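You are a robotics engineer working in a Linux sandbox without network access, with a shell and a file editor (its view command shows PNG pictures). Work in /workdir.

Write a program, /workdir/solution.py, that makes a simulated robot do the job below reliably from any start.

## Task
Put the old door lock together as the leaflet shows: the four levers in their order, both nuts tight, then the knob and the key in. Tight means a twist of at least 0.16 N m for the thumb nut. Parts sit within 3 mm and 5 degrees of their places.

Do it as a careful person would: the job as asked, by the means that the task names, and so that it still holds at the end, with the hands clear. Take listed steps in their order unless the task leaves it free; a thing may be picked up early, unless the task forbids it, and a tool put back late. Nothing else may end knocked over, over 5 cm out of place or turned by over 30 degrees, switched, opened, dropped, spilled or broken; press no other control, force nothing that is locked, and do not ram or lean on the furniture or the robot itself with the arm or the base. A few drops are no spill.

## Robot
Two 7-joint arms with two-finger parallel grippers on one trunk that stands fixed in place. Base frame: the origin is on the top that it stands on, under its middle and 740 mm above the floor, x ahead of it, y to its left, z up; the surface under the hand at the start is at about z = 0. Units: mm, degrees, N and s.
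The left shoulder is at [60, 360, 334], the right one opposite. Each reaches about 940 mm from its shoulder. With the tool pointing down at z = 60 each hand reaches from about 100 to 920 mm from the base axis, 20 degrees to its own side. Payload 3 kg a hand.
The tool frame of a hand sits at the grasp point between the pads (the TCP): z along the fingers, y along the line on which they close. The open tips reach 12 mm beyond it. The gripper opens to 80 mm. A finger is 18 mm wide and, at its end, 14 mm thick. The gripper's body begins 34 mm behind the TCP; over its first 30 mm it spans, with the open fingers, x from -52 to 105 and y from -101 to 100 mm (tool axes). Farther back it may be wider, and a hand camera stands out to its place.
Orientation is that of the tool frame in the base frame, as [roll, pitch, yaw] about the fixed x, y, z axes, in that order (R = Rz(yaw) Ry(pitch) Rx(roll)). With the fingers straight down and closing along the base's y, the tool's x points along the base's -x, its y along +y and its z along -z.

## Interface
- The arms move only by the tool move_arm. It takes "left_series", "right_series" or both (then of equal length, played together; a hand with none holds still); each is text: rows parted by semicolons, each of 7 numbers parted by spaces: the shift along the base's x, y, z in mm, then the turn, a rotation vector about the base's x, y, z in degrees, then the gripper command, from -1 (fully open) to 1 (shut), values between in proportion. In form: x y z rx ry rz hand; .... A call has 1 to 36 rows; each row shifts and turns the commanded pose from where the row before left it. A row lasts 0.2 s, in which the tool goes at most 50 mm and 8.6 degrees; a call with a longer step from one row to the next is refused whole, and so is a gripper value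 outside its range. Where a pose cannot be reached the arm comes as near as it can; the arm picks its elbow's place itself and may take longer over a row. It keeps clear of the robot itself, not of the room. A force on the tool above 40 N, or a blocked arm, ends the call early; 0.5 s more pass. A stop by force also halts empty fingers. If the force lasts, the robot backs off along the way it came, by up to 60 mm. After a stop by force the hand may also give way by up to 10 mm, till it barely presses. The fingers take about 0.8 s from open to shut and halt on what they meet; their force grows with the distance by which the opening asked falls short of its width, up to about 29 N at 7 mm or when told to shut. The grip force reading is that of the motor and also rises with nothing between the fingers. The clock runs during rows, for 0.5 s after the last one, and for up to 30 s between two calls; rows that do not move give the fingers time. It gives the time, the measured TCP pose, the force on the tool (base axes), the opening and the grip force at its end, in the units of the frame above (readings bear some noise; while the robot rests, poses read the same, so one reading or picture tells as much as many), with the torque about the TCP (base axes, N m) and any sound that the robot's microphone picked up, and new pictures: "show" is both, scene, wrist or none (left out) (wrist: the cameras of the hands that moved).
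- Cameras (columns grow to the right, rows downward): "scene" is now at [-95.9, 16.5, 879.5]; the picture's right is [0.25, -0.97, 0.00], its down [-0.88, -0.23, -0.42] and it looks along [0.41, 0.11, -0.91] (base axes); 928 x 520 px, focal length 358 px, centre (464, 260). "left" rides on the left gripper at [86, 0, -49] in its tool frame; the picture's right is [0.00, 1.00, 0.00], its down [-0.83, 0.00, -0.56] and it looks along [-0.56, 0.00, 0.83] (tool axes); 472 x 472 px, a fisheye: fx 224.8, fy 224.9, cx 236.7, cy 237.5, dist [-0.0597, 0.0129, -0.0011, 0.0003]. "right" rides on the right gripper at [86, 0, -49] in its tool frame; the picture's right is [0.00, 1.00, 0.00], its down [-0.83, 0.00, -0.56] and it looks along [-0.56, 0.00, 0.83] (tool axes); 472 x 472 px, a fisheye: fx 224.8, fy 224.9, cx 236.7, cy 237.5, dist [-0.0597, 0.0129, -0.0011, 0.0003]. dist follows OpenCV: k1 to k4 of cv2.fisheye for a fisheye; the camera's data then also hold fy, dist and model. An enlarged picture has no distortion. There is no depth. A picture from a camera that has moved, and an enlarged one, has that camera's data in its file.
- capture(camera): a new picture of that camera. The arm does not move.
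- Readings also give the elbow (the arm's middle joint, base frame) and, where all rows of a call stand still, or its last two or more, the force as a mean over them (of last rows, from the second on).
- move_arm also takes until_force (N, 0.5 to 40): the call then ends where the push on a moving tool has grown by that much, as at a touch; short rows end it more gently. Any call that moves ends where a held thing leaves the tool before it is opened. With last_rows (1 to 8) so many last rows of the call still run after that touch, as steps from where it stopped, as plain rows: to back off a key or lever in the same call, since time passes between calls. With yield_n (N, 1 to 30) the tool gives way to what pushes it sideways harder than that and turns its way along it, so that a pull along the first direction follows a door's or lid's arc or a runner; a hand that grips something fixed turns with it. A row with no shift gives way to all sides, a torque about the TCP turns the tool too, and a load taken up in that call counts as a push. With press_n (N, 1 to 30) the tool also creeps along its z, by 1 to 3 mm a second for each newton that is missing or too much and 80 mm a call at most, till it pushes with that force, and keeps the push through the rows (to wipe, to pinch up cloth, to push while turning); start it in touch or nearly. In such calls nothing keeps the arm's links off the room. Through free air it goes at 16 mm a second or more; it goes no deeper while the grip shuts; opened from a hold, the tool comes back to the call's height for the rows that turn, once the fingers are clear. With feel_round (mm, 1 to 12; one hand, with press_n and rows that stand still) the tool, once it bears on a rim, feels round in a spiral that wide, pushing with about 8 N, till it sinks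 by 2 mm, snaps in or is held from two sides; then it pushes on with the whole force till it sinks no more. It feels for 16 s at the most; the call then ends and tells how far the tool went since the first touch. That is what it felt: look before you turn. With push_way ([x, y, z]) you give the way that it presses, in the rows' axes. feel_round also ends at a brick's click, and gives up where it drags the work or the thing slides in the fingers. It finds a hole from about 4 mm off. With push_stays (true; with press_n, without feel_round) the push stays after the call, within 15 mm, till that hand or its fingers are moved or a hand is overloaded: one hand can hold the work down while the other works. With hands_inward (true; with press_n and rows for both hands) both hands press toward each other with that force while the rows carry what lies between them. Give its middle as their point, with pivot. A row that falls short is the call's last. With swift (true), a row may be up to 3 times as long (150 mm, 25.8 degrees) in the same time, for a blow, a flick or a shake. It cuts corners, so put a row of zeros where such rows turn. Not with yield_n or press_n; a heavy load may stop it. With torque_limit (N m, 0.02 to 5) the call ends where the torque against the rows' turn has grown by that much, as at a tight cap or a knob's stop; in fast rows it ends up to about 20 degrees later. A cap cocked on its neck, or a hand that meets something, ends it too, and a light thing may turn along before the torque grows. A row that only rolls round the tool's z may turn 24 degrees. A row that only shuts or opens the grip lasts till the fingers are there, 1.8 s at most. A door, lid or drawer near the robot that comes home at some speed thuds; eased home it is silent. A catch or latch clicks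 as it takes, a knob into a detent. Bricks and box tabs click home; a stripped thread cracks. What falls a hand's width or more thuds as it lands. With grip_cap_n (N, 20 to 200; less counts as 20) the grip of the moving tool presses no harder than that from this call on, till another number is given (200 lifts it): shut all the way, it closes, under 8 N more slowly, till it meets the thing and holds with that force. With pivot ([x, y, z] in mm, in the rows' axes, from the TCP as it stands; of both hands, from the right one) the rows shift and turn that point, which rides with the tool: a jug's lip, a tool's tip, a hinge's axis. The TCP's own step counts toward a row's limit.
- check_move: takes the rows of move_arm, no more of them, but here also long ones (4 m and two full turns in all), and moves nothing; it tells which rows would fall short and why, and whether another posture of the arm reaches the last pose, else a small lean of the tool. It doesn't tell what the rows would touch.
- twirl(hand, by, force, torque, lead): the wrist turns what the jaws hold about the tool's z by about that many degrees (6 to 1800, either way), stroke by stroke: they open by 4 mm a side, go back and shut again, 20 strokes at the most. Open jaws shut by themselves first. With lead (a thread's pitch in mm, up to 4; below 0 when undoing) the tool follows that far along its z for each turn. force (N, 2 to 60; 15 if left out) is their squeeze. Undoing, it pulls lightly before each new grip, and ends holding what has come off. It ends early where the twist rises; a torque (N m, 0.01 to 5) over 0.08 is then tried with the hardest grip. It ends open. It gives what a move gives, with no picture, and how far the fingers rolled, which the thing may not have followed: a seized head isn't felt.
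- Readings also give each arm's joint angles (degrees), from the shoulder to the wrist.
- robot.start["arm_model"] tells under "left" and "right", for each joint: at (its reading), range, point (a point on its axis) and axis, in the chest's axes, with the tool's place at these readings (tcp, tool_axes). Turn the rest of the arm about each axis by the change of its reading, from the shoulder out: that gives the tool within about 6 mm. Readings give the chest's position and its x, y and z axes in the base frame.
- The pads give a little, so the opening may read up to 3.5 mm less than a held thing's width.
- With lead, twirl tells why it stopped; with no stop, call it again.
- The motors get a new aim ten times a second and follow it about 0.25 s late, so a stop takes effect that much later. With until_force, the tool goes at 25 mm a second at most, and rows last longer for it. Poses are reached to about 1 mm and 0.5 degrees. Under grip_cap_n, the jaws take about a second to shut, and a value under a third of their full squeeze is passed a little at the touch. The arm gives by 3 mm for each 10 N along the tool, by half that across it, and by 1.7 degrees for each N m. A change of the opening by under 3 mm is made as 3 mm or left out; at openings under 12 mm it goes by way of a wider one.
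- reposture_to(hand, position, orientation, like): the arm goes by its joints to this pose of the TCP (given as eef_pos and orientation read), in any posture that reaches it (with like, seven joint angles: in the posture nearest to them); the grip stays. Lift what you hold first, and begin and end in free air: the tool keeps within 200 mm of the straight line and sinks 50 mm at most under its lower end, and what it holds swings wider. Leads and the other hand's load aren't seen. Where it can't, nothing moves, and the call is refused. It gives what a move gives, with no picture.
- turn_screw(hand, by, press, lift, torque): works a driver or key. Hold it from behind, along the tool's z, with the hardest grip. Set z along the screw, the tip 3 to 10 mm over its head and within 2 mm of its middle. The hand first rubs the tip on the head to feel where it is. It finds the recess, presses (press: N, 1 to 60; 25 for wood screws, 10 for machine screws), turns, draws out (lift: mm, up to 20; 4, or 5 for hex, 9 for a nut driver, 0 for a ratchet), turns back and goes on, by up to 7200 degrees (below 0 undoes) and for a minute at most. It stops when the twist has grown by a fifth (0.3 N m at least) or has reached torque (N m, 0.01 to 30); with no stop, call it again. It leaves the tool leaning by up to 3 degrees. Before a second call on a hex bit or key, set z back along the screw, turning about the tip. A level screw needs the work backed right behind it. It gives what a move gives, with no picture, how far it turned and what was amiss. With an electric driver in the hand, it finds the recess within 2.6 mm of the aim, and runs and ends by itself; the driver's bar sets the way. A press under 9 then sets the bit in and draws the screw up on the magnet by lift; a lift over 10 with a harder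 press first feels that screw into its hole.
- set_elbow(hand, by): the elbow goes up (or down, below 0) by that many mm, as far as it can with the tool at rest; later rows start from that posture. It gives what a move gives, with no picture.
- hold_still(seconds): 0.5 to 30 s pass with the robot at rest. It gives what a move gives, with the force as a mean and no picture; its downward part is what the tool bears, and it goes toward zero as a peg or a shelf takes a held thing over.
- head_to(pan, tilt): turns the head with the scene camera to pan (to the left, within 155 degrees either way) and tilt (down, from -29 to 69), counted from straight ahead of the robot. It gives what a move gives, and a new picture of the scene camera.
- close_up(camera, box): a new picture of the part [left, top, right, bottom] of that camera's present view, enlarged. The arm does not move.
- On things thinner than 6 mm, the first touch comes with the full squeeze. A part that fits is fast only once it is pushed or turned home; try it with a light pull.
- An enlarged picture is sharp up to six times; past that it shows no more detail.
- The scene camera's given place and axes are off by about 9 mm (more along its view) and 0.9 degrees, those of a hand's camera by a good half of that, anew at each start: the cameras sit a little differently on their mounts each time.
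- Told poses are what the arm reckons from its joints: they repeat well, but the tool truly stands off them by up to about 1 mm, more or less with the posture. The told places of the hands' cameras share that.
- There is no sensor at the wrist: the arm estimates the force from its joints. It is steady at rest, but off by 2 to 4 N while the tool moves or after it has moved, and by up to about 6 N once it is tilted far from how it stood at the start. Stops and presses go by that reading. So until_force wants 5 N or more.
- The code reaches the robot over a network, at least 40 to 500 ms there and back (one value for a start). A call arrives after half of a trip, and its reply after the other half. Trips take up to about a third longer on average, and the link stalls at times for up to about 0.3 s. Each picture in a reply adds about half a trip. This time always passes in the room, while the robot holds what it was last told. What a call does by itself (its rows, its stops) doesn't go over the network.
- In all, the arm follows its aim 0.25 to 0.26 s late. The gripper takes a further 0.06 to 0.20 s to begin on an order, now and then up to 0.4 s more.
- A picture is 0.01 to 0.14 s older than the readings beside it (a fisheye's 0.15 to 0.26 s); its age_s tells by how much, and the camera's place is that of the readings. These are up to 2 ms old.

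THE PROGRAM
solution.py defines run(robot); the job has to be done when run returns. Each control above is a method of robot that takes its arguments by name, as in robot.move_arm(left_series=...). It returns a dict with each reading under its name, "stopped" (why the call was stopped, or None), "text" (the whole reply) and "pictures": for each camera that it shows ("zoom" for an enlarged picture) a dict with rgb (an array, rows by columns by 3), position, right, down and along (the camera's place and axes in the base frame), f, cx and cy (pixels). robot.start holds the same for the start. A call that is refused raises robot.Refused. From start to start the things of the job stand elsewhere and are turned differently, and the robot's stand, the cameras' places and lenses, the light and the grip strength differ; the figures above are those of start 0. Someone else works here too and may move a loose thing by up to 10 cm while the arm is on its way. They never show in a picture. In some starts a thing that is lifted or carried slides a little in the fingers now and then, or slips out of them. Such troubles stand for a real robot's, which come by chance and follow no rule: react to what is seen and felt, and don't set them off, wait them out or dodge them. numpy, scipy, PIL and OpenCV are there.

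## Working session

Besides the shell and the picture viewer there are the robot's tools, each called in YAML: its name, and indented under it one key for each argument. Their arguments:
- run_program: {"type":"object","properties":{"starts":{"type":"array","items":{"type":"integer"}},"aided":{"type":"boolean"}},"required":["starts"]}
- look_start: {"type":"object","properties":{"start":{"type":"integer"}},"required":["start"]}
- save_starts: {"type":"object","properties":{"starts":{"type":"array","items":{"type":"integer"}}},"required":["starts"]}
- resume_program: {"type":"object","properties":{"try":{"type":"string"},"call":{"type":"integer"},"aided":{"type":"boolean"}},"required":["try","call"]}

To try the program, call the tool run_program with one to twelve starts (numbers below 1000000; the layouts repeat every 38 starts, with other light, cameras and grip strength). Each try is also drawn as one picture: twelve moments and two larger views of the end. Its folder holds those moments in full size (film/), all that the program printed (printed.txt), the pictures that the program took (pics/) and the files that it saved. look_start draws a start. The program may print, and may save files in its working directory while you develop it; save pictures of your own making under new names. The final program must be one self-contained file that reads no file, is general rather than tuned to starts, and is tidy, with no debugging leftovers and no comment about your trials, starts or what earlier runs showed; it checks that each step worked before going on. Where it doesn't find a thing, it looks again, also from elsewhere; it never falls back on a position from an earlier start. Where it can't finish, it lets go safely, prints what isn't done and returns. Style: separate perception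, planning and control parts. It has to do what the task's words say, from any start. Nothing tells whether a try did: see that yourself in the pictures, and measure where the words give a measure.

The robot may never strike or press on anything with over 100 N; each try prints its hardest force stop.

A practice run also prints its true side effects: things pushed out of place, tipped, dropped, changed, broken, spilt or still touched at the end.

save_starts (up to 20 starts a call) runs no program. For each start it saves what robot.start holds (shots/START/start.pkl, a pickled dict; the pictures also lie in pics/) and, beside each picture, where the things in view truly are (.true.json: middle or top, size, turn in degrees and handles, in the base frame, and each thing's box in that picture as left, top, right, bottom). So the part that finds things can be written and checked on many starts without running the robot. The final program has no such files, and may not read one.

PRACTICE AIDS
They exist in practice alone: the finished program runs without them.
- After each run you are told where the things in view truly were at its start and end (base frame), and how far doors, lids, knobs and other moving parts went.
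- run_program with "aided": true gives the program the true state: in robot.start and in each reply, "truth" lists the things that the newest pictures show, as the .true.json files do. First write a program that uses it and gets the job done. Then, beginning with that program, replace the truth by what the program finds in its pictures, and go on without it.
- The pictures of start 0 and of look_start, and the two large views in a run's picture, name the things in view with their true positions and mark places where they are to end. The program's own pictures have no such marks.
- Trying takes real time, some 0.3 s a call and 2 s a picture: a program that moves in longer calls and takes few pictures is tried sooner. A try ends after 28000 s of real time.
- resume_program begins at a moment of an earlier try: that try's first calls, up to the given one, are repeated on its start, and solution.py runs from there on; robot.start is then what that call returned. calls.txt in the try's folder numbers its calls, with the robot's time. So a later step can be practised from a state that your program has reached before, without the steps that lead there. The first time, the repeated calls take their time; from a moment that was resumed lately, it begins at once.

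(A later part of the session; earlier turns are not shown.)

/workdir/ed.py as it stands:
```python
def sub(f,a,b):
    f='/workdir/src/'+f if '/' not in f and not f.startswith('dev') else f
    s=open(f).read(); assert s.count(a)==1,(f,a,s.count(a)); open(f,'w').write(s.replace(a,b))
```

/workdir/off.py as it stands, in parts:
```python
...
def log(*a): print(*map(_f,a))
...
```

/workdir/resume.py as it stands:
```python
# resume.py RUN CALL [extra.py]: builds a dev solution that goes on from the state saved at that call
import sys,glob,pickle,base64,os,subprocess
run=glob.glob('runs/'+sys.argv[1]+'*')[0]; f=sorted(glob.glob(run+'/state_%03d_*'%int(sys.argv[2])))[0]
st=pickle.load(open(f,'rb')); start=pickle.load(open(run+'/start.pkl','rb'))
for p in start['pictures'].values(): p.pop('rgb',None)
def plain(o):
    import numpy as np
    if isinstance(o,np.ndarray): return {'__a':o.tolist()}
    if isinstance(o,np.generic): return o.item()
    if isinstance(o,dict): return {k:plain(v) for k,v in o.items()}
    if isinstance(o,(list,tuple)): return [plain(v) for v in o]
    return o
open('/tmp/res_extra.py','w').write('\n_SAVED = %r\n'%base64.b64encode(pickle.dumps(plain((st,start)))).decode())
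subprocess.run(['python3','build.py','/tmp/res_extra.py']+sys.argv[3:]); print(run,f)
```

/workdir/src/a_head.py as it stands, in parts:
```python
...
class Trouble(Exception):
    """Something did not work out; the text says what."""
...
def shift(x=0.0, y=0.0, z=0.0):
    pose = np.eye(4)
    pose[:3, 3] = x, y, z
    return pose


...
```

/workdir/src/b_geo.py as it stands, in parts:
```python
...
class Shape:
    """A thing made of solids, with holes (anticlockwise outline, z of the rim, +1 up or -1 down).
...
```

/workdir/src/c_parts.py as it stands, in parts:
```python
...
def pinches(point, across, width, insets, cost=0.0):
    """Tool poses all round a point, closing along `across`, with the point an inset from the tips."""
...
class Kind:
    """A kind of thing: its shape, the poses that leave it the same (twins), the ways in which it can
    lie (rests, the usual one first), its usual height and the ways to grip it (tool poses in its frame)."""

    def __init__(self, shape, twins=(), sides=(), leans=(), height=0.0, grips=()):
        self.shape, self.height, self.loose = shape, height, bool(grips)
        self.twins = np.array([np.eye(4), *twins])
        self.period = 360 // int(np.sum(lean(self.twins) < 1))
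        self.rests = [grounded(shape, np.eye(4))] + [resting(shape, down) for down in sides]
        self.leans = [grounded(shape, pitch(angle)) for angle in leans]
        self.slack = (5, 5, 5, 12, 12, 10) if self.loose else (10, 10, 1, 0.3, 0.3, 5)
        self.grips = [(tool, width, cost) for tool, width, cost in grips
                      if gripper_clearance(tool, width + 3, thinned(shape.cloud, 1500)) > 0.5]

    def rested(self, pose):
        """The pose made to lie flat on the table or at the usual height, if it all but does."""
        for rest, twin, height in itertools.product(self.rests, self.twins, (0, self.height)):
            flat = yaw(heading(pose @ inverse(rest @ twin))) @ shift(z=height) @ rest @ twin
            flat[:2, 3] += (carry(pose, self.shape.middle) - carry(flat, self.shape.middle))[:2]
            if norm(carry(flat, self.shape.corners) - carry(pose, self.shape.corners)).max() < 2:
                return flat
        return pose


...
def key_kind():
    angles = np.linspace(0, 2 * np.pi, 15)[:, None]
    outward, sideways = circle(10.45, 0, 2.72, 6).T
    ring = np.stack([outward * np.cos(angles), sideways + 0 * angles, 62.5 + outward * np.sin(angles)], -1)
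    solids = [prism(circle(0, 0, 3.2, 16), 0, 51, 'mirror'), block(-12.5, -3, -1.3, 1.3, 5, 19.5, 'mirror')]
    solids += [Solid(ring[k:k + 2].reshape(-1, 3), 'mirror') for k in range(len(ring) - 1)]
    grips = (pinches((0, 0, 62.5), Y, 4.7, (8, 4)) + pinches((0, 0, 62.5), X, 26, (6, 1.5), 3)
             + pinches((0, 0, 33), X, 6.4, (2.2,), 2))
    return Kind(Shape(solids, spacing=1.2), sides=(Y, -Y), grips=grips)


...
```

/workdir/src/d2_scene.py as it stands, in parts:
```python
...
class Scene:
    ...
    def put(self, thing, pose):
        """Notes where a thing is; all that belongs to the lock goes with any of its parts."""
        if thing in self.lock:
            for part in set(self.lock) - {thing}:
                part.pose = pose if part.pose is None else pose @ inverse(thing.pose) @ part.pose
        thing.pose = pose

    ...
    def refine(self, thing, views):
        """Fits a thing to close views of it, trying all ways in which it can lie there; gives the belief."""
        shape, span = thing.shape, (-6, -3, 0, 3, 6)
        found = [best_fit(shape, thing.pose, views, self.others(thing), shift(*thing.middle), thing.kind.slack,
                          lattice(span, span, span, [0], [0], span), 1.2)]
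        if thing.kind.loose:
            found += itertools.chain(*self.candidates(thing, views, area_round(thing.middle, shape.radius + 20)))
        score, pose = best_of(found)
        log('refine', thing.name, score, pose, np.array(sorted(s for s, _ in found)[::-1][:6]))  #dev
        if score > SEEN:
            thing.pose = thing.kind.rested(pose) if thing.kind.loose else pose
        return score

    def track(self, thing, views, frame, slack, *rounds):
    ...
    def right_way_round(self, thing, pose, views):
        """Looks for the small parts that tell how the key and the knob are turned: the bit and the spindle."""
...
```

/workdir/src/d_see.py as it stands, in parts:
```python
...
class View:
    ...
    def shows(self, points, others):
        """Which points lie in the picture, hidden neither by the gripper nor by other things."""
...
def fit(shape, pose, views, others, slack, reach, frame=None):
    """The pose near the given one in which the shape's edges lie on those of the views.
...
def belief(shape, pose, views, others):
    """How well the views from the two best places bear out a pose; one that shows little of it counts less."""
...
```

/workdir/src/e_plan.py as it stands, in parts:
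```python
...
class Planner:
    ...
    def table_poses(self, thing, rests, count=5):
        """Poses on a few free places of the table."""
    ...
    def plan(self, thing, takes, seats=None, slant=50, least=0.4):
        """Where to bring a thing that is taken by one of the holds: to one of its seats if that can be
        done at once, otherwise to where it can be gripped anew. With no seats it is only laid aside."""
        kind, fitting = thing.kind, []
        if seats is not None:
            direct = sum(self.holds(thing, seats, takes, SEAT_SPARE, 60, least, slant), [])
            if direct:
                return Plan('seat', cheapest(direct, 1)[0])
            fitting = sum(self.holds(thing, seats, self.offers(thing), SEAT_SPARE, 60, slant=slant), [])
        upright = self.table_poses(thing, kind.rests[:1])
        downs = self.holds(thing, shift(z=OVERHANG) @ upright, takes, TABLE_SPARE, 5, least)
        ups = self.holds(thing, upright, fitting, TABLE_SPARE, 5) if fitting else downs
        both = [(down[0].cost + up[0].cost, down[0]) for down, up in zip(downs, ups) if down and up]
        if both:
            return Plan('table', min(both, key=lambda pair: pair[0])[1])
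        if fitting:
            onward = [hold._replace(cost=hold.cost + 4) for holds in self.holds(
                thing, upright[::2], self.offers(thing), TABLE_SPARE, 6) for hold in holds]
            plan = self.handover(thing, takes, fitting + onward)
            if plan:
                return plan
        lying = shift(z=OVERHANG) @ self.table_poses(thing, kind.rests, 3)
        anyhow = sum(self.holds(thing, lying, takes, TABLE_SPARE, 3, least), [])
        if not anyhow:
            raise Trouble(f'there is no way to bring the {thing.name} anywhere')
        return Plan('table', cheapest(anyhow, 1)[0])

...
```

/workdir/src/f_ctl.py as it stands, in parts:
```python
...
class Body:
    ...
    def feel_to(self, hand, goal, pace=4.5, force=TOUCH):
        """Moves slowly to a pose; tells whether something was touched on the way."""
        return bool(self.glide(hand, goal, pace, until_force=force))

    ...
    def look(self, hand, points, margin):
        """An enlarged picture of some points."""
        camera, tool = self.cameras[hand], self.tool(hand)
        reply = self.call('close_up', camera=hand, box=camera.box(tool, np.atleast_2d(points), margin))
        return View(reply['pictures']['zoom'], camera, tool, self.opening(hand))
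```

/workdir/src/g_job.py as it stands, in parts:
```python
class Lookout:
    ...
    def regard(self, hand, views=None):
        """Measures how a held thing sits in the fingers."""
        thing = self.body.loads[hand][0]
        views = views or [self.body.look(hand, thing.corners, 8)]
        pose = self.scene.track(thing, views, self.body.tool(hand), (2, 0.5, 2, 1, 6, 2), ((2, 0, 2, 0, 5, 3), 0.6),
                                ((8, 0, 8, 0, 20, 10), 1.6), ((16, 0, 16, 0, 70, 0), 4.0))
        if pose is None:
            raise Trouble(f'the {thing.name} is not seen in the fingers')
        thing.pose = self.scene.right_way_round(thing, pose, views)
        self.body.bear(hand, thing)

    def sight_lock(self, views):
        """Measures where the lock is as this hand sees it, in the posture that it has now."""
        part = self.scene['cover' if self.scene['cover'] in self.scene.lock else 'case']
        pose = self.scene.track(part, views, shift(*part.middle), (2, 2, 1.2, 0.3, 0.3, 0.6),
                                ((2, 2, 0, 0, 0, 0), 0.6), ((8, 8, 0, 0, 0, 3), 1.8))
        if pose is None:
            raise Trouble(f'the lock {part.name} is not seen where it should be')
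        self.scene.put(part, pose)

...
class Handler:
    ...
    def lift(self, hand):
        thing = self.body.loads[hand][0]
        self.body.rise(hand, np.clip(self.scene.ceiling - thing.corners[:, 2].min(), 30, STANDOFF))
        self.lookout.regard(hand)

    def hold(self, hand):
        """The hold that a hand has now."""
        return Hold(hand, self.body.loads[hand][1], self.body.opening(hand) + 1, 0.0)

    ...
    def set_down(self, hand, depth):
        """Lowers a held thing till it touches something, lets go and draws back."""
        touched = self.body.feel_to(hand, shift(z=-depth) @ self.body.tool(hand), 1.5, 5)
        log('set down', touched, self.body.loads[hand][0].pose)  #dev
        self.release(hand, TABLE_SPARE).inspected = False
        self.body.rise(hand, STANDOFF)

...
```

```bash
cd /workdir; sed -n 276,312p src/g_job.py; cat t2.py; cat why.py; cat t3.py; cat sv.py; cat lg.sh; cat build.py; cat dv.py; nproc
```

```text
    Step('knob', 'follower', shift(z=5.5), 14.8, 0, [(0, 0, 0), (0, 0, 20)]),
    Step('key', 'cover', shift(*KEY_WAY, FLOOR - RIM), 21, 0, [(0, 0, 0), (-12, 0, 19)]),
)


class Job:
    def __init__(self, robot):
        self.body = Body(robot)
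        self.scene = Scene([arm.shoulder for arm in self.body.arms.values()])
        self.planner = Planner(self.body, self.scene)
        self.lookout = Lookout(self.body, self.scene, self.planner)
        self.handler = Handler(self.lookout)
        self.to_do = list(STEPS)
        watch(self)  #dev

    def run(self):
        try:
            self.lookout.explore()
            while self.to_do:
                mark(self.to_do[0].name)  #dev
                self.do(self.to_do[0])
                self.to_do.pop(0)
        except Trouble as trouble:
            print(f'Stopped, because {trouble}. Not done: {", ".join(step.name for step in self.to_do)}.')
        self.handler.recover()
        for hand in HANDS:
            with contextlib.suppress(Trouble):
                self.lookout.park(hand)

    def do(self, step):
        """Brings a part to its seat, trying again where something goes wrong."""
        thing, reason = self.scene[step.name], 'it could not be gripped as needed'
        for _ in range(10):
            try:
                self.find(thing)
                seated = self.lies_within(step, 6, 8) and self.check(step)
                if seated or ((hand := self.move(thing, step)) and self.check(step, hand)):
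# planner over the true layouts
from off import *
import sys
job=offline('016',119); P=job.planner; S=job.scene; B=job.body
for h in HANDS:
    B.state[h+'_joint angles']=list(P.parks[h][1])
def layout(s):
    for t in S.things.values():
        if t.name!='robot': t.pose=None
    S.lock=[S['case'],S['jig']]; nuts=['first nut','second nut']; odd={}
    for n,t in truth_of(s):
        c=np.array(t['centre'],float); a=t['yaw']
        if n=='nut':
            if not nuts: continue
            n=nuts.pop(0)
        th=S[n]
        p=shift(*c)@yaw(a)@shift(*-th.shape.middle)
        if n=='case': p[2,3]=12; p[:2,3]=c[:2]; S.put(th,p); continue
        if n=='leaflet': p=shift(*c[:2])@yaw(a)
        elif abs(p[2,3]-th.kind.height)<2 : p[2,3]=th.kind.height
        elif n=='key' and abs(p[2,3]-5)<2: p[2,3]=5
        else: odd[n]=(round(p[2,3]),t['tilt'])
        th.pose=p
    low=S['case'].pose[:2,3]; S.table=(low[0]-410,low[0]+430,low[1]-650,low[1]+650)
    return odd
if __name__=='__main__':
  for s in map(int,sys.argv[1:]):
    odd=layout(s); out=[]; t0=time.time()
    for step in STEPS:
        th=S[step.name]
        if th.pose is None: out.append(step.name+':missing'); th.pose=job.seats(step)[0]; S.lock.append(th); continue
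        takes,spare=P.takes(th)
        if not takes: r='NOGRIP'+str(th.pose[:2,3].round())
        else:
            try:
                plan=P.plan(th,takes,shift(z=step.drop)@job.seats(step),4 if 'nut' in step.name else 50)
                r='' if plan.where=='seat' and plan.hold.cost<8 else '%s%.0f'%(plan.where,plan.hold.cost)
            except Trouble as e: r='NOPLAN'
        if r: out.append(step.name+':'+r)
        th.pose=job.seats(step)[0]; S.lock.append(th)
    print(s,odd,' | '.join(out),'%.0fs'%(time.time()-t0),flush=True)
import sys; sys.path.insert(0,'/workdir')
from off import *
from off import _f
def why(job,name):
    P=job.planner; S=job.scene; th=S[name]; print(name,_f(th.pose))
    for hand in HANDS:
        mine=[o for o in P.offers(th) if o.hand==hand]; sp=SEAT_SPARE
        tools=th.pose@np.array([o.grip for o in mine]); op=np.array([o.width+2*sp for o in mine]); sl=180-lean(tools)
        ok=(sl<62)&(gripper_height(tools,op)>0.3); room=P.room(hand,th)
        tools=tools[ok]; op=op[ok]; m=room.gripper_margin(tools,op,sp+1.5); block={}
        for o in S.others(th):
            mo=gripper_clearance(tools,op,carry(o.pose,thinned(o.shape.cloud,3000)),sp+1.5)
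            if (mo<0.4).any(): block[o.name]=int((mo<0.4).sum())
        t2=tools[m>0.4]; n3=np.isfinite(P.stances(hand,t2,room,(STANDOFF*Z,-STANDOFF*t2[:,:3,2]))[1]).sum() if len(t2) else 0
        print(hand,'low ok',ok.sum(),'best margin %.1f'%m.max(initial=-99),block,'clear',len(t2),'final',n3)
if __name__=='__main__':
    job=offline(sys.argv[1],int(sys.argv[2])); why(job,sys.argv[3])
    for n in sys.argv[4:]: print(n,_f(job.scene[n].pose))
from t2 import *
def diag(s,name,where='take'):
    layout(s)
    for step in STEPS:
        if step.name==name: break
        th=S[step.name]; th.pose=job.seats(step)[0]; S.lock.append(th)
    th=S[name]; print('--',s,name,where,_f2(th.pose),'leaflet',_f2(S['leaflet'].pose),'case',_f2(S['case'].pose))
    for pose in ([th.pose] if where=='take' else job.seats(step)):
      for hand in HANDS:
        mine=[o for o in P.offers(th) if o.hand==hand]; sp=SEAT_SPARE
        tools=pose@np.array([o.grip for o in mine]); op=np.array([o.width+2*sp for o in mine]); sl=180-lean(tools)
        ok=(sl<62)&(gripper_height(tools,op)>0.3); room=P.room(hand,th)
        tools=tools[ok]; op=op[ok]; m=room.gripper_margin(tools,op)
        block={}
        for o in S.others(th):
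            mo=gripper_clearance(tools,op,carry(o.pose,thinned(o.shape.cloud,3000)))
            if (mo<0.4).any(): block[o.name]=int((mo<0.4).sum())
        t2=tools[m>0.4]; arm=P.arms[hand]; reach=np.zeros(len(t2),bool); mar=np.full(len(t2),-99.)
        for sw in (0,40,-40,80,-80):
            if len(t2):
                q,r=arm.solve(t2,arm.first_guess(t2,sw)); reach|=r; mar=np.maximum(mar,np.where(r,room.margin(arm.balls(q),Arm.BALL_RADII),-99))
        n3=np.isfinite(P.stances(hand,t2,room,(STANDOFF*Z,-STANDOFF*t2[:,:3,2]))[1]).sum() if len(t2) else 0
        print(hand,'low ok',ok.sum(),'best margin %.1f'%m.max(initial=-99),block,'clear',len(t2),'reach',reach.sum(),'arm margin %.0f'%mar.max(initial=-99),'final',n3)
from off import _f as _f2
if __name__=='__main__':
  for a in sys.argv[1:]:
    a=a.split(':'); diag(int(a[0]),*a[1:])
# sv.py run first last cols scale [after]: overlays of the scene as known just after each view
from dv import *
exec(compile(source(),'sol','exec'))
S=Scene([(60,360,334),(60,-360,334)])
class Cam:
    def __init__(s): s.correction=np.eye(4)
def load(run,k,cams=None):
    d=pickle.load(open('%s/v/%03d.pkl'%(run,k),'rb')); p=dict(d['pic']); p['rgb']=np.array(Image.open('%s/v/%03d.png'%(run,k)).convert('RGB'))
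    if cams is None: c=Cam(); c.correction=d['before']['corr'][d['hand']]
    else: c=cams[d['hand']]
    v=View(p,c,d['tool'],d['opening']); v.name='v%d %s'%(k,d['hand'][0]); v.d=d; return v
def after(run,k):
    v=pickle.load(open('%s/v/%03d.pkl'%(run,k),'rb')); c=v['before']['calls']
    f='%s/v/%03d.after'%(run,k)
    if os.path.exists(f): return pickle.load(open(f,'rb'))
    return pickle.load(open(sorted(glob.glob(run+'/state_*'))[-1],'rb'))
def setscene(st):
    for n,p in st['poses'].items(): S[n].pose=p
    S.lock=[S[n] for n in st['lock']]
if __name__=='__main__':
    run=glob.glob('runs/'+sys.argv[1]+'*')[0] if not sys.argv[1].startswith('runs') else sys.argv[1]
    ks=[k for r in sys.argv[2].split(',') for k in range(int(r.split('-')[0]),int(r.split('-')[-1])+1)]
    ims=[]; sc=float(sys.argv[4])
    for k in ks:
        v=load(run,k); st=after(run,k); setscene(st); v.camera.correction=st['corr'][v.d['hand']]
        ims.append(overlay(v,[] if len(sys.argv)>5 else [(t.shape,t.pose) for t in S.others(S['robot'],S['jig'])],sc))
    mont(ims,'/tmp/a.png',int(sys.argv[3]),1)
#!/bin/bash
# lg.sh RUN [from-pattern]: compact log
f=$(ls -d runs/$1*)/log.txt
sed -n "/${2:-.}/,\$p" $f | grep -v -E 'force on the tool changed|approach 22|settled|= hover' | sed -E 's/ +/ /g; s/\[ /[/g; s/ ([0-9]+)s\]/]/' | cut -c1-${3:-170}
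import sys,re
from dv import source
s=source()
if len(sys.argv)>1 and sys.argv[1]=='final':
    s=''.join(l for l in s.splitlines(True) if not l.rstrip().endswith('#dev'))
else:
    s+=open('devtail.py').read()
    for extra in sys.argv[1:]: s+=open(extra).read()
compile(s,'solution.py','exec'); open('solution.py','w').write(s); print(len(s.splitlines()),'lines')
# development helpers over the real sources
import os,pickle,re,time,sys,json,glob
import numpy as np
from PIL import Image,ImageDraw
from mont import mont
np.set_printoptions(suppress=True,linewidth=200,precision=2)
ORDER=['a_head.py','b_geo.py','c_parts.py','d_see.py','d2_scene.py','e_plan.py','f_ctl.py','g_job.py']
def source(*names): return '\n\n'.join(open('/workdir/src/'+n).read().rstrip('\n')+'\n' for n in (names or ORDER) if os.path.exists('/workdir/src/'+n))
def overlay(v,items,scale=1,text=''):
    im=Image.fromarray(v.rgb); im=im.resize((int(im.width*scale),int(im.height*scale)),Image.BICUBIC); d=ImageDraw.Draw(im)
    for k,(sh,T) in enumerate(items):
        idx,_=sh.edges_seen((np.linalg.inv(T)@np.r_[v.eye,1])[:3]); u,_=v.project(sh.points[idx]@T[:3,:3].T+T[:3,3])
        for x,y in (u+.5)*scale-.5:
            if -5<x<2000 and -5<y<2000: d.rectangle([round(x),round(y),round(x)+(scale>1.4),round(y)+(scale>1.9)],fill=[(255,0,0),(0,255,0),(0,200,255),(255,0,255)][k%4])
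    d.text((3,3),text or getattr(v,'name',''),fill=(0,0,255),font_size=14); return im
NAMES={'lock case':'case','dead bolt':'dead bolt','latch bolt':'latch','brass follower':'follower','lock cover':'cover','thumb nut':'nut','white door knob':'knob','iron door key':'key','lock parts board':'board','knob block':'key block','leaflet':'leaflet',**{m+' lock lever':m+' lever' for m in('brass','steel','copper','black')}}
def truth_of(s):
    T={}
    for c in ['scene','right','left']:
        for t in json.load(open(f'/workdir/shots/{s%38}/pics/000_{c}.true.json'))['things']:
            if t['name'] in NAMES: T[(NAMES[t['name']],tuple(t['centre']))]=t
    return [(n,t) for (n,c),t in T.items()]
2
```

```bash
cd /workdir; cp -r src /tmp/src_031; cat > /tmp/e1.py <<'EOF'
from ed import sub
sub('g_job.py','''        if pose is None:
            raise Trouble(f'the {thing.name} is not seen in the fingers')
        thing.pose = self.scene.right_way_round(thing, pose, views)
''','''        thing.pose = self.scene.right_way_round(thing, thing.pose if pose is None else pose, views)
''')
sub('g_job.py','''        """Measures where the lock is as this hand sees it, in the posture that it has now."""''','''        """Measures where the lock is as a hand sees it in the posture that it has now; tells whether it shows."""''')
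sub('g_job.py','''        if pose is None:
            raise Trouble(f'the lock {part.name} is not seen where it should be')
        self.scene.put(part, pose)
''','''        if pose is not None:
            self.scene.put(part, pose)
        return pose is not None
''')
sub('g_job.py','''            with contextlib.suppress(Trouble):
                return self.sight_lock([self.body.look(hold.hand, self.scene['case'].corners, 6)])
''','''            if self.sight_lock([self.body.look(hold.hand, self.scene['case'].corners, 6)]):
                break
''')
sub('g_job.py','''        with contextlib.suppress(Trouble):
            self.lookout.regard(hand)
        if hand in self.body.loads:
            self.body.feel_to(hand, shift(z=3) @ hold.pose @ self.body.loads[hand][1])
            self.set_down(hand, 11)
        return True
''','''        self.lookout.regard(hand)
        self.body.feel_to(hand, shift(z=3) @ hold.pose @ self.body.loads[hand][1])
        self.set_down(hand, 11)
        return True
''')
sub('c_parts.py','''    lie (rests, the usual one first), its usual height and the ways to grip it (tool poses in its frame)."""

    def __init__(self, shape, twins=(), sides=(), leans=(), height=0.0, grips=()):''','''    lie (rests, the usual one first; lies, those that need no holder), its usual height and the ways to
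    grip it (tool poses in its frame)."""

    def __init__(self, shape, twins=(), sides=(), leans=(), height=0.0, grips=(), topples=False):''')
sub('c_parts.py','''        self.leans = [grounded''','''        self.lies = self.rests[1:] if topples else self.rests
        self.leans = [grounded''')
sub('c_parts.py','''    def rested(self, pose):''','''    def rested(self, pose, tolerance=2.0):''')
sub('c_parts.py','''.max() < 2:
                return flat''','''.max() < tolerance:
                return flat''')
sub('c_parts.py','''pinches((0, 0, 33), X, 6.4, (2.2,), 2))
    return Kind(Shape(solids, spacing=1.2), sides=(Y, -Y), grips=grips)''','''pinches((0, 0, 40), X, 6.4, (2.2,), 2))
    return Kind(Shape(solids, spacing=1.2), sides=(Y, -Y), grips=grips, topples=True)''')
sub('e_plan.py','self.table_poses(thing, kind.rests[:1])','self.table_poses(thing, kind.lies[:1])')
sub('e_plan.py','self.table_poses(thing, kind.rests, 3)','self.table_poses(thing, kind.lies, 3)')
sub('d2_scene.py','''            thing.pose = thing.kind.rested(pose) if thing.kind.loose else pose
        return score
''','''            thing.pose = self.settled(thing, pose, views) if thing.kind.loose else pose
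        return score

    def settled(self, thing, pose, views):
        """A pose that is nearly flat made quite flat, unless the views speak against it."""
        shape, others = thing.shape, self.others(thing)
        flat = thing.kind.rested(pose, 8)
        if flat is not pose:
            flat = fit(shape, flat, views, others, (3, 3, 0.02, 0.02, 0.02, 4), 2.0)
            log('flat?', belief(shape, flat, views, others), belief(shape, pose, views, others), flat)  #dev
            if belief(shape, flat, views, others) > belief(shape, pose, views, others) - 0.06:
                pose = flat
        return thing.kind.rested(pose)
''')
EOF
python3 /tmp/e1.py; python3 resume.py 031 484; ls runs/024_start36/state*
```

```text
2240 lines
runs/031_start27 runs/031_start27/state_484_key.pkl
runs/024_start36/state_061_calibrated.pkl
runs/024_start36/state_119_dead_bolt.pkl
runs/024_start36/state_119_explored.pkl
runs/024_start36/state_159_hover_dead_bolt.pkl
runs/024_start36/state_164_brass_lever.pkl
runs/024_start36/state_227_hover_brass_lever.pkl
runs/024_start36/state_232_steel_lever.pkl
runs/024_start36/state_286_hover_steel_lever.pkl
runs/024_start36/state_292_copper_lever.pkl
runs/024_start36/state_318_hover_copper_lever.pkl
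runs/024_start36/state_324_black_lever.pkl
runs/024_start36/state_362_end.pkl
```

resume_program:
  try: "runs/031_start27"
  call: 484
  aided: true

```text
start 27: the program ran to its end; ended at 1628 s after 201 calls; force stops 0; side effects: none; picture: runs/032_start27/film.png
truly, at the start (base frame, mm): dead bolt middle [332.0, 173.0, 26.0], turned 73.0 degrees; brass lock lever middle [396.0, 380.0, 16.0], turned -23.0 degrees; steel lock lever middle [357.0, 287.0, 16.0], turned -23.0 degrees; copper lock lever middle [415.0, 426.0, 16.0], turned -23.0 degrees; black lock lever middle [376.0, 333.0, 16.0], turned -23.0 degrees; latch bolt middle [294.0, 399.0, 11.0], turned 162.0 degrees; brass follower middle [197.0, 14.0, 11.0], turned 120.0 degrees; lock cover middle [179.0, -194.0, 9.0], turned -138.0 degrees; white door knob middle [205.0, -339.0, 33.0], turned -142.0 degrees; iron door key middle [481.0, -317.0, 43.0], turned -101.0 degrees; thumb nut middle [392.0, -263.0, 8.0], turned 171.0 degrees; thumb nut middle [412.0, -175.0, 8.0], turned 73.0 degrees; leaflet middle [634.0, 63.0, 133.0], turned -96.0 degrees; lock parts board middle [368.0, 310.0, 8.0], turned -113.0 degrees; knob block middle [490.0, -270.0, 13.0], turned -101.0 degrees; lock case middle [350.0, 0.0, 30.0], turned -90.0 degrees
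truly, at the end (base frame, mm): dead bolt middle [327.0, 36.0, 24.0], turned -90.0 degrees; latch bolt middle [373.0, 17.0, 22.0], turned -90.0 degrees; brass follower middle [349.0, -40.0, 27.0], turned 91.0 degrees; lock cover middle [350.0, -1.0, 43.0], turned -90.0 degrees; white door knob middle [349.0, -40.0, 53.0], turned -179.0 degrees; iron door key middle [354.0, 44.0, 59.0], turned -89.0 degrees; thumb nut middle [315.0, -57.0, 45.0], turned -80.0 degrees; thumb nut middle [355.0, 57.0, 44.0], turned 121.0 degrees
Stopped, because the key is not found. Not done: key.
```

```bash
cd /workdir; ./lg.sh 032 | head -70
```

```text
[484 v0] ===== key
[484 v0] sits? key [128.62 -345.15 -10.06 -1.09 -0.19 -11.37]
[484 v0] plan key seat right <0.0 0.0 70.5 | 180.0 0.0 0.0> 0.57 0.61 [6.4 11.92 -0.57 150.98 -1.82 17.18 -71.56] [52.4 16.81 0.34 139.8 0.75 23.16 -38.47]
[489 v1] track key 0.68 [0.27 -0.37 0.76 0.95 -0.04 -0.3 ]
[491 v2] track key 0.67 [0.07 -0.11 0.37 0.62 -0.05 -0.14]
[497 v2] approach 0 False [-0.1 0.42 -0.7 0.12 0.18 0.1 ]
[498 v2] gap 4.80 4.70
[500 v3] track key 0.30 [0.04 -0.34 0.47 -0.55 -0.22 -0.42]
[500 v3] track key 0.33 [1.53 0.61 2.9 -6.34 0.81 6.11]
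[500 v3] track key 0.25 [5.14 24.47 -9.65 31.83 -6.73 -1.25]
[500 v3] then seat <-0.0 0.0 70.5 | 180.0 0.0 0.0> <354.6 28.7 15.8 | -0.2 0.4 -89.5>
[504 v5] track cover 0.75 [2.81 -1.86 0.53 0.29 -0.31 -0.16]
[504 v5] track key 0.34 [-0.08 -0.18 0.08 -0.42 -0.51 -0.34]
[504 v5] track key 0.28 [0.07 2.8 -7.1 20.77 -0.53 -1.16]
[504 v5] track key 0.44 [2.13 1.4 -7.77 33. -0.16 -0.63]
[507 v7] track cover 0.85 [-0.31 0.57 -0.06 -0.36 0.15 0. ]
[507 v7] track key 0.78 [-0.3 -0.64 0.56 -1.41 0.67 -0.77]
[507 v7] aim [-0.98 0.51 -31.4 1.26 -0.33 1.09] grip <-20.8 -2.3 72.4 | -180.0 -31.6 1.2>
[509 v7] press [0.18 0.09 10.1 -0.05 -0.07 0.07] [-0.6, -1.0, 0.1]
[510 v7] felt [-0.22 0.19 9.2 0.55 -0.05 1.67] [-1.6, 3.2, 8.8]
[513 v9] track cover 0.86 [0.21 0.25 0.09 -0.12 0.08 0.03]
[513 v9] track key 0.83 [0.34 0.31 0.58 -0.17 -0.16 0.52]
[513 v9] aim [-0.71 3.96 -26.02 -0.19 0.21 -1.3 ] grip <-20.4 -2.4 71.9 | 179.9 -31.4 0.8>
[520 v9] press [0.51 0.94 9.52 -0.21 0.04 0.14] [-0.7, -1.7, 0.8]
[521 v9] felt [0.71 0.84 9.02 0.09 -0.38 -0.2 ] [1.2, 2.9, 8.8]
[524 v11] track cover 0.87 [-0.15 0.09 -0.03 -0.22 -0.01 -0.01]
[524 v11] track key 0.81 [0.14 0.55 -1.47 1.74 -0.13 0.39]
[524 v11] aim [0.23 3.67 -24.67 -1.94 -0.08 -1.14] grip <-20.9 -2.3 72.8 | 179.6 -33.1 0.5>
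[531 v11] press [-0.33 0.83 7.67 -0.06 -0.05 -0.2 ] [-1.0, -1.0, 0.3]
[532 v11] felt [0.87 6.23 4.07 0.16 -0.55 2.12] [0.7, 4.7, 7.3]
[535 v13] track cover 0.85 [0.03 0.4 -0.09 0.26 -0.07 0.03]
[535 v13] track key 0.80 [-0.42 -0.37 0.69 -2.71 -0.18 -0.36]
[535 v13] aim [0.02 -3.44 -25.66 3.63 0.21 -2.36] grip <-19.6 -1.9 73.0 | 179.6 -30.4 0.9>
[542 v13] press [0.08 0.54 18.56 0.07 -0.23 -0.24] [-0.6, -0.5, 0.1]
[543 v13] stopped move_arm stopped in row 3 (right hand): it sank and bears again, or is held from two sides; the commanded pose is now the measured one
[543 v13] felt [0.98 10.54 1.46 -2.25 0.42 -0.85] [-0.5, -2.2, 0.4]
[546 v15] track cover 0.85 [0.16 -0.2 0.14 -0.24 0.09 -0.05]
[546 v15] track key 0.78 [0.14 -1.19 4.65 0.67 0.15 -0.18]
[546 v15] aim [-0.79 -8.25 -35.18 1.33 -0.48 0.98] grip <-21.3 -2.2 68.2 | 179.8 -31.1 0.9>
[553 v15] press [-0.31 1.05 21.08 -0.03 0.08 0.09] [-0.2, 0.0, 1.1]
[554 v15] stopped move_arm stopped in row 3 (right hand): it sank and bears again, or is held from two sides; the commanded pose is now the measured one
[554 v15] felt [-0.21 4.75 7.88 -1.83 0.04 -0.41] [-1.1, -1.0, 1.0]
[555 v15] TROUBLE the key does not go in
[558 v15] set down False <357.3 30.7 24.6 | -0.2 -2.0 -90.1>
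[565 v17] refine key 0.29 <353.9 68.6 5.2 | 0.0 2.6 -74.5> [0.29 0.27 0. 0. ]
[570 v19] candidate key 0.00 <484.2 -315.4 4.2 | -0.1 -0.2 -100.9>
[570 v19] candidate key 0.00 <502.3 -221.1 3.9 | 0.1 0.2 79.1>
[570 v19] candidate key 0.48 <512.2 -115.0 0.4 | 0.0 -1.3 166.7>
[574 v21] refine key 0.28 <513.2 -101.7 -2.7 | -0.4 0.0 86.8> [0.28 0.27 0.25 0.24 0.18 0. ]
[574 v21] candidate key 0.44 <507.8 -112.9 -2.7 | 1.0 1.1 158.9>
[574 v21] candidate key 0.44 <525.1 -121.9 0.9 | -1.1 0.2 -9.8>
[574 v21] candidate key 0.15 <440.7 31.9 5.6 | 92.4 -1.1 -169.6>
[600 v41] candidate key 0.17 <486.5 -316.3 6.3 | 0.2 -0.6 -102.4>
[600 v41] candidate key 0.17 <503.5 -222.5 2.6 | 0.6 -0.4 80.2>
[600 v41] candidate key 0.65 <152.0 -653.7 0.1 | -1.1 0.9 -0.4>
[606 v43] refine key 0.22 <195.4 -681.7 18.5 | 90.4 0.3 -89.7> [0.22 0.21 0.21 0.21 0.2 0.19]
[606 v43] candidate key 0.56 <135.1 -654.1 -2.2 | 0.4 -0.1 9.8>
[606 v43] candidate key 0.56 <19.4 -654.9 -1.8 | -0.1 0.2 11.7>
[612 v45] refine key 0.35 <21.7 -682.7 14.4 | -1.1 0.0 86.9> [0.35 0.32 0.28 0.27 0.26 0.26]
[612 v45] candidate key 0.46 <-1.1 -450.1 3.7 | -93.1 -6.3 -86.8>
[617 v47] refine key 0.30 <-6.5 -435.8 -3.8 | -86.4 -7.6 -103.7> [0.3 0.24 0.23 0.23 0.23 0.21]
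[617 v47] candidate key 0.44 <-1.3 -445.4 4.5 | 91.8 -2.2 90.4>
[617 v47] candidate key 0.40 <2.6 -262.7 5.6 | 91.6 -0.5 75.3>
[622 v49] refine key 0.27 <1.6 -267.2 8.4 | 92.1 -2.0 81.7> [0.27 0.27 0.25 0.24 0.24 0.24]
[661 v79] candidate key 0.39 <484.6 -315.1 3.7 | 0.0 0.4 -98.8>
[665 v81] refine key 0.14 <479.8 -316.2 -2.5 | 1.3 -0.2 -103.2> [0.14 0.12 0. ]
[665 v81] candidate key 0.15 <503.6 -220.0 7.0 | 1.0 0.5 90.9>
[665 v81] candidate key 0.59 <524.3 -89.4 6.1 | -1.9 0.9 84.6>
[671 v83] refine key 0.14 <500.7 -138.8 31.8 | 0.5 0.1 -174.2> [0.14 0.12 0. 0. ]
[671 v83] candidate key 0.57 <524.7 -75.6 -2.5 | 1.0 0.8 87.2>
```

View /workdir/runs/032_start27/film.png

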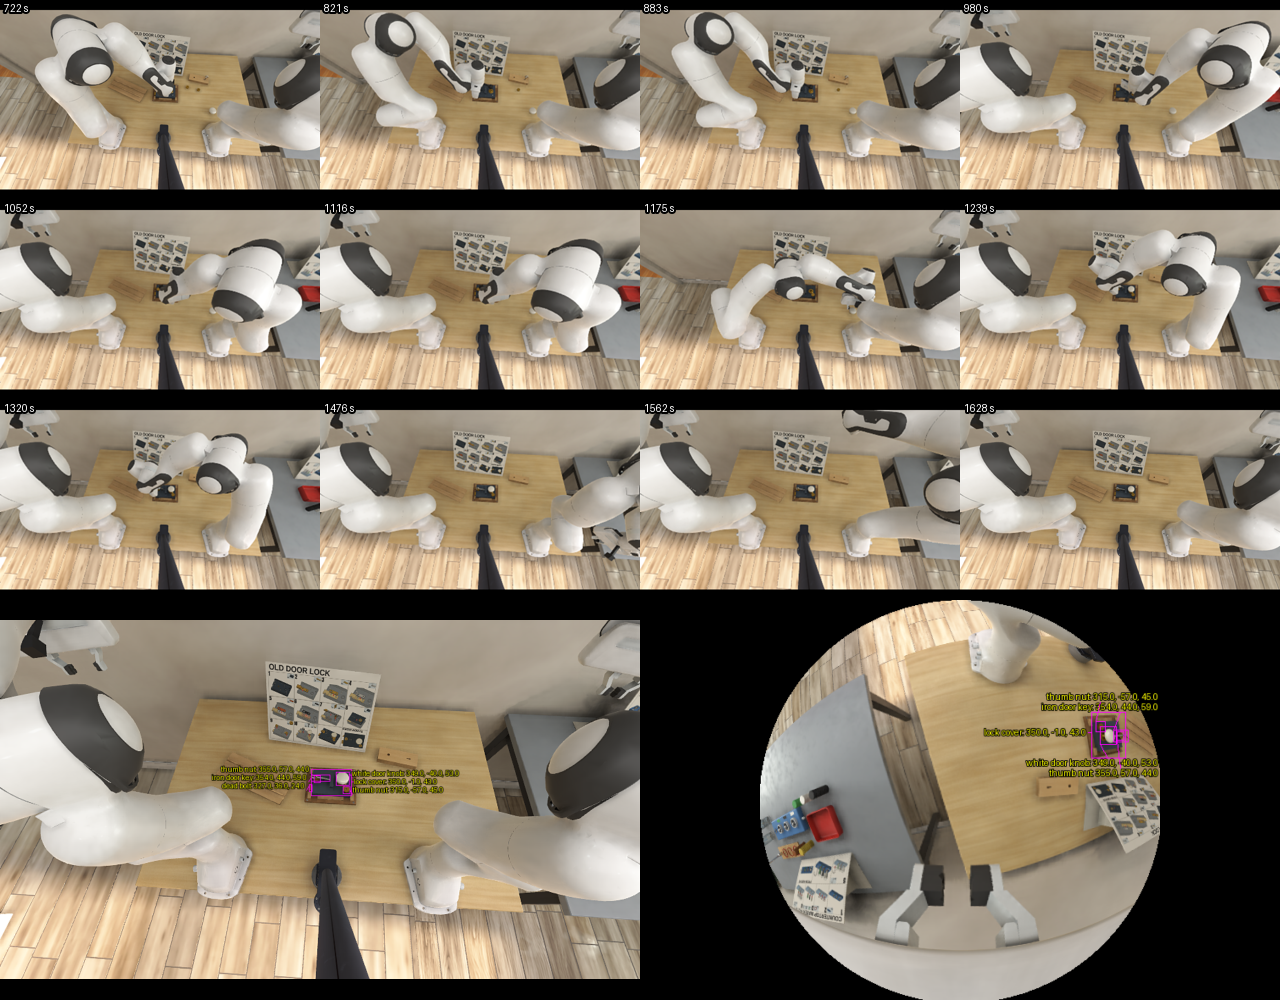

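```bash
cd /workdir; python3 sv.py 032 2-6,8 3 0.9 plain; cp /tmp/a.png /tmp/b.png; python3 sv.py 032 2-6,8 3 0.9
```

```text
(no output)
```

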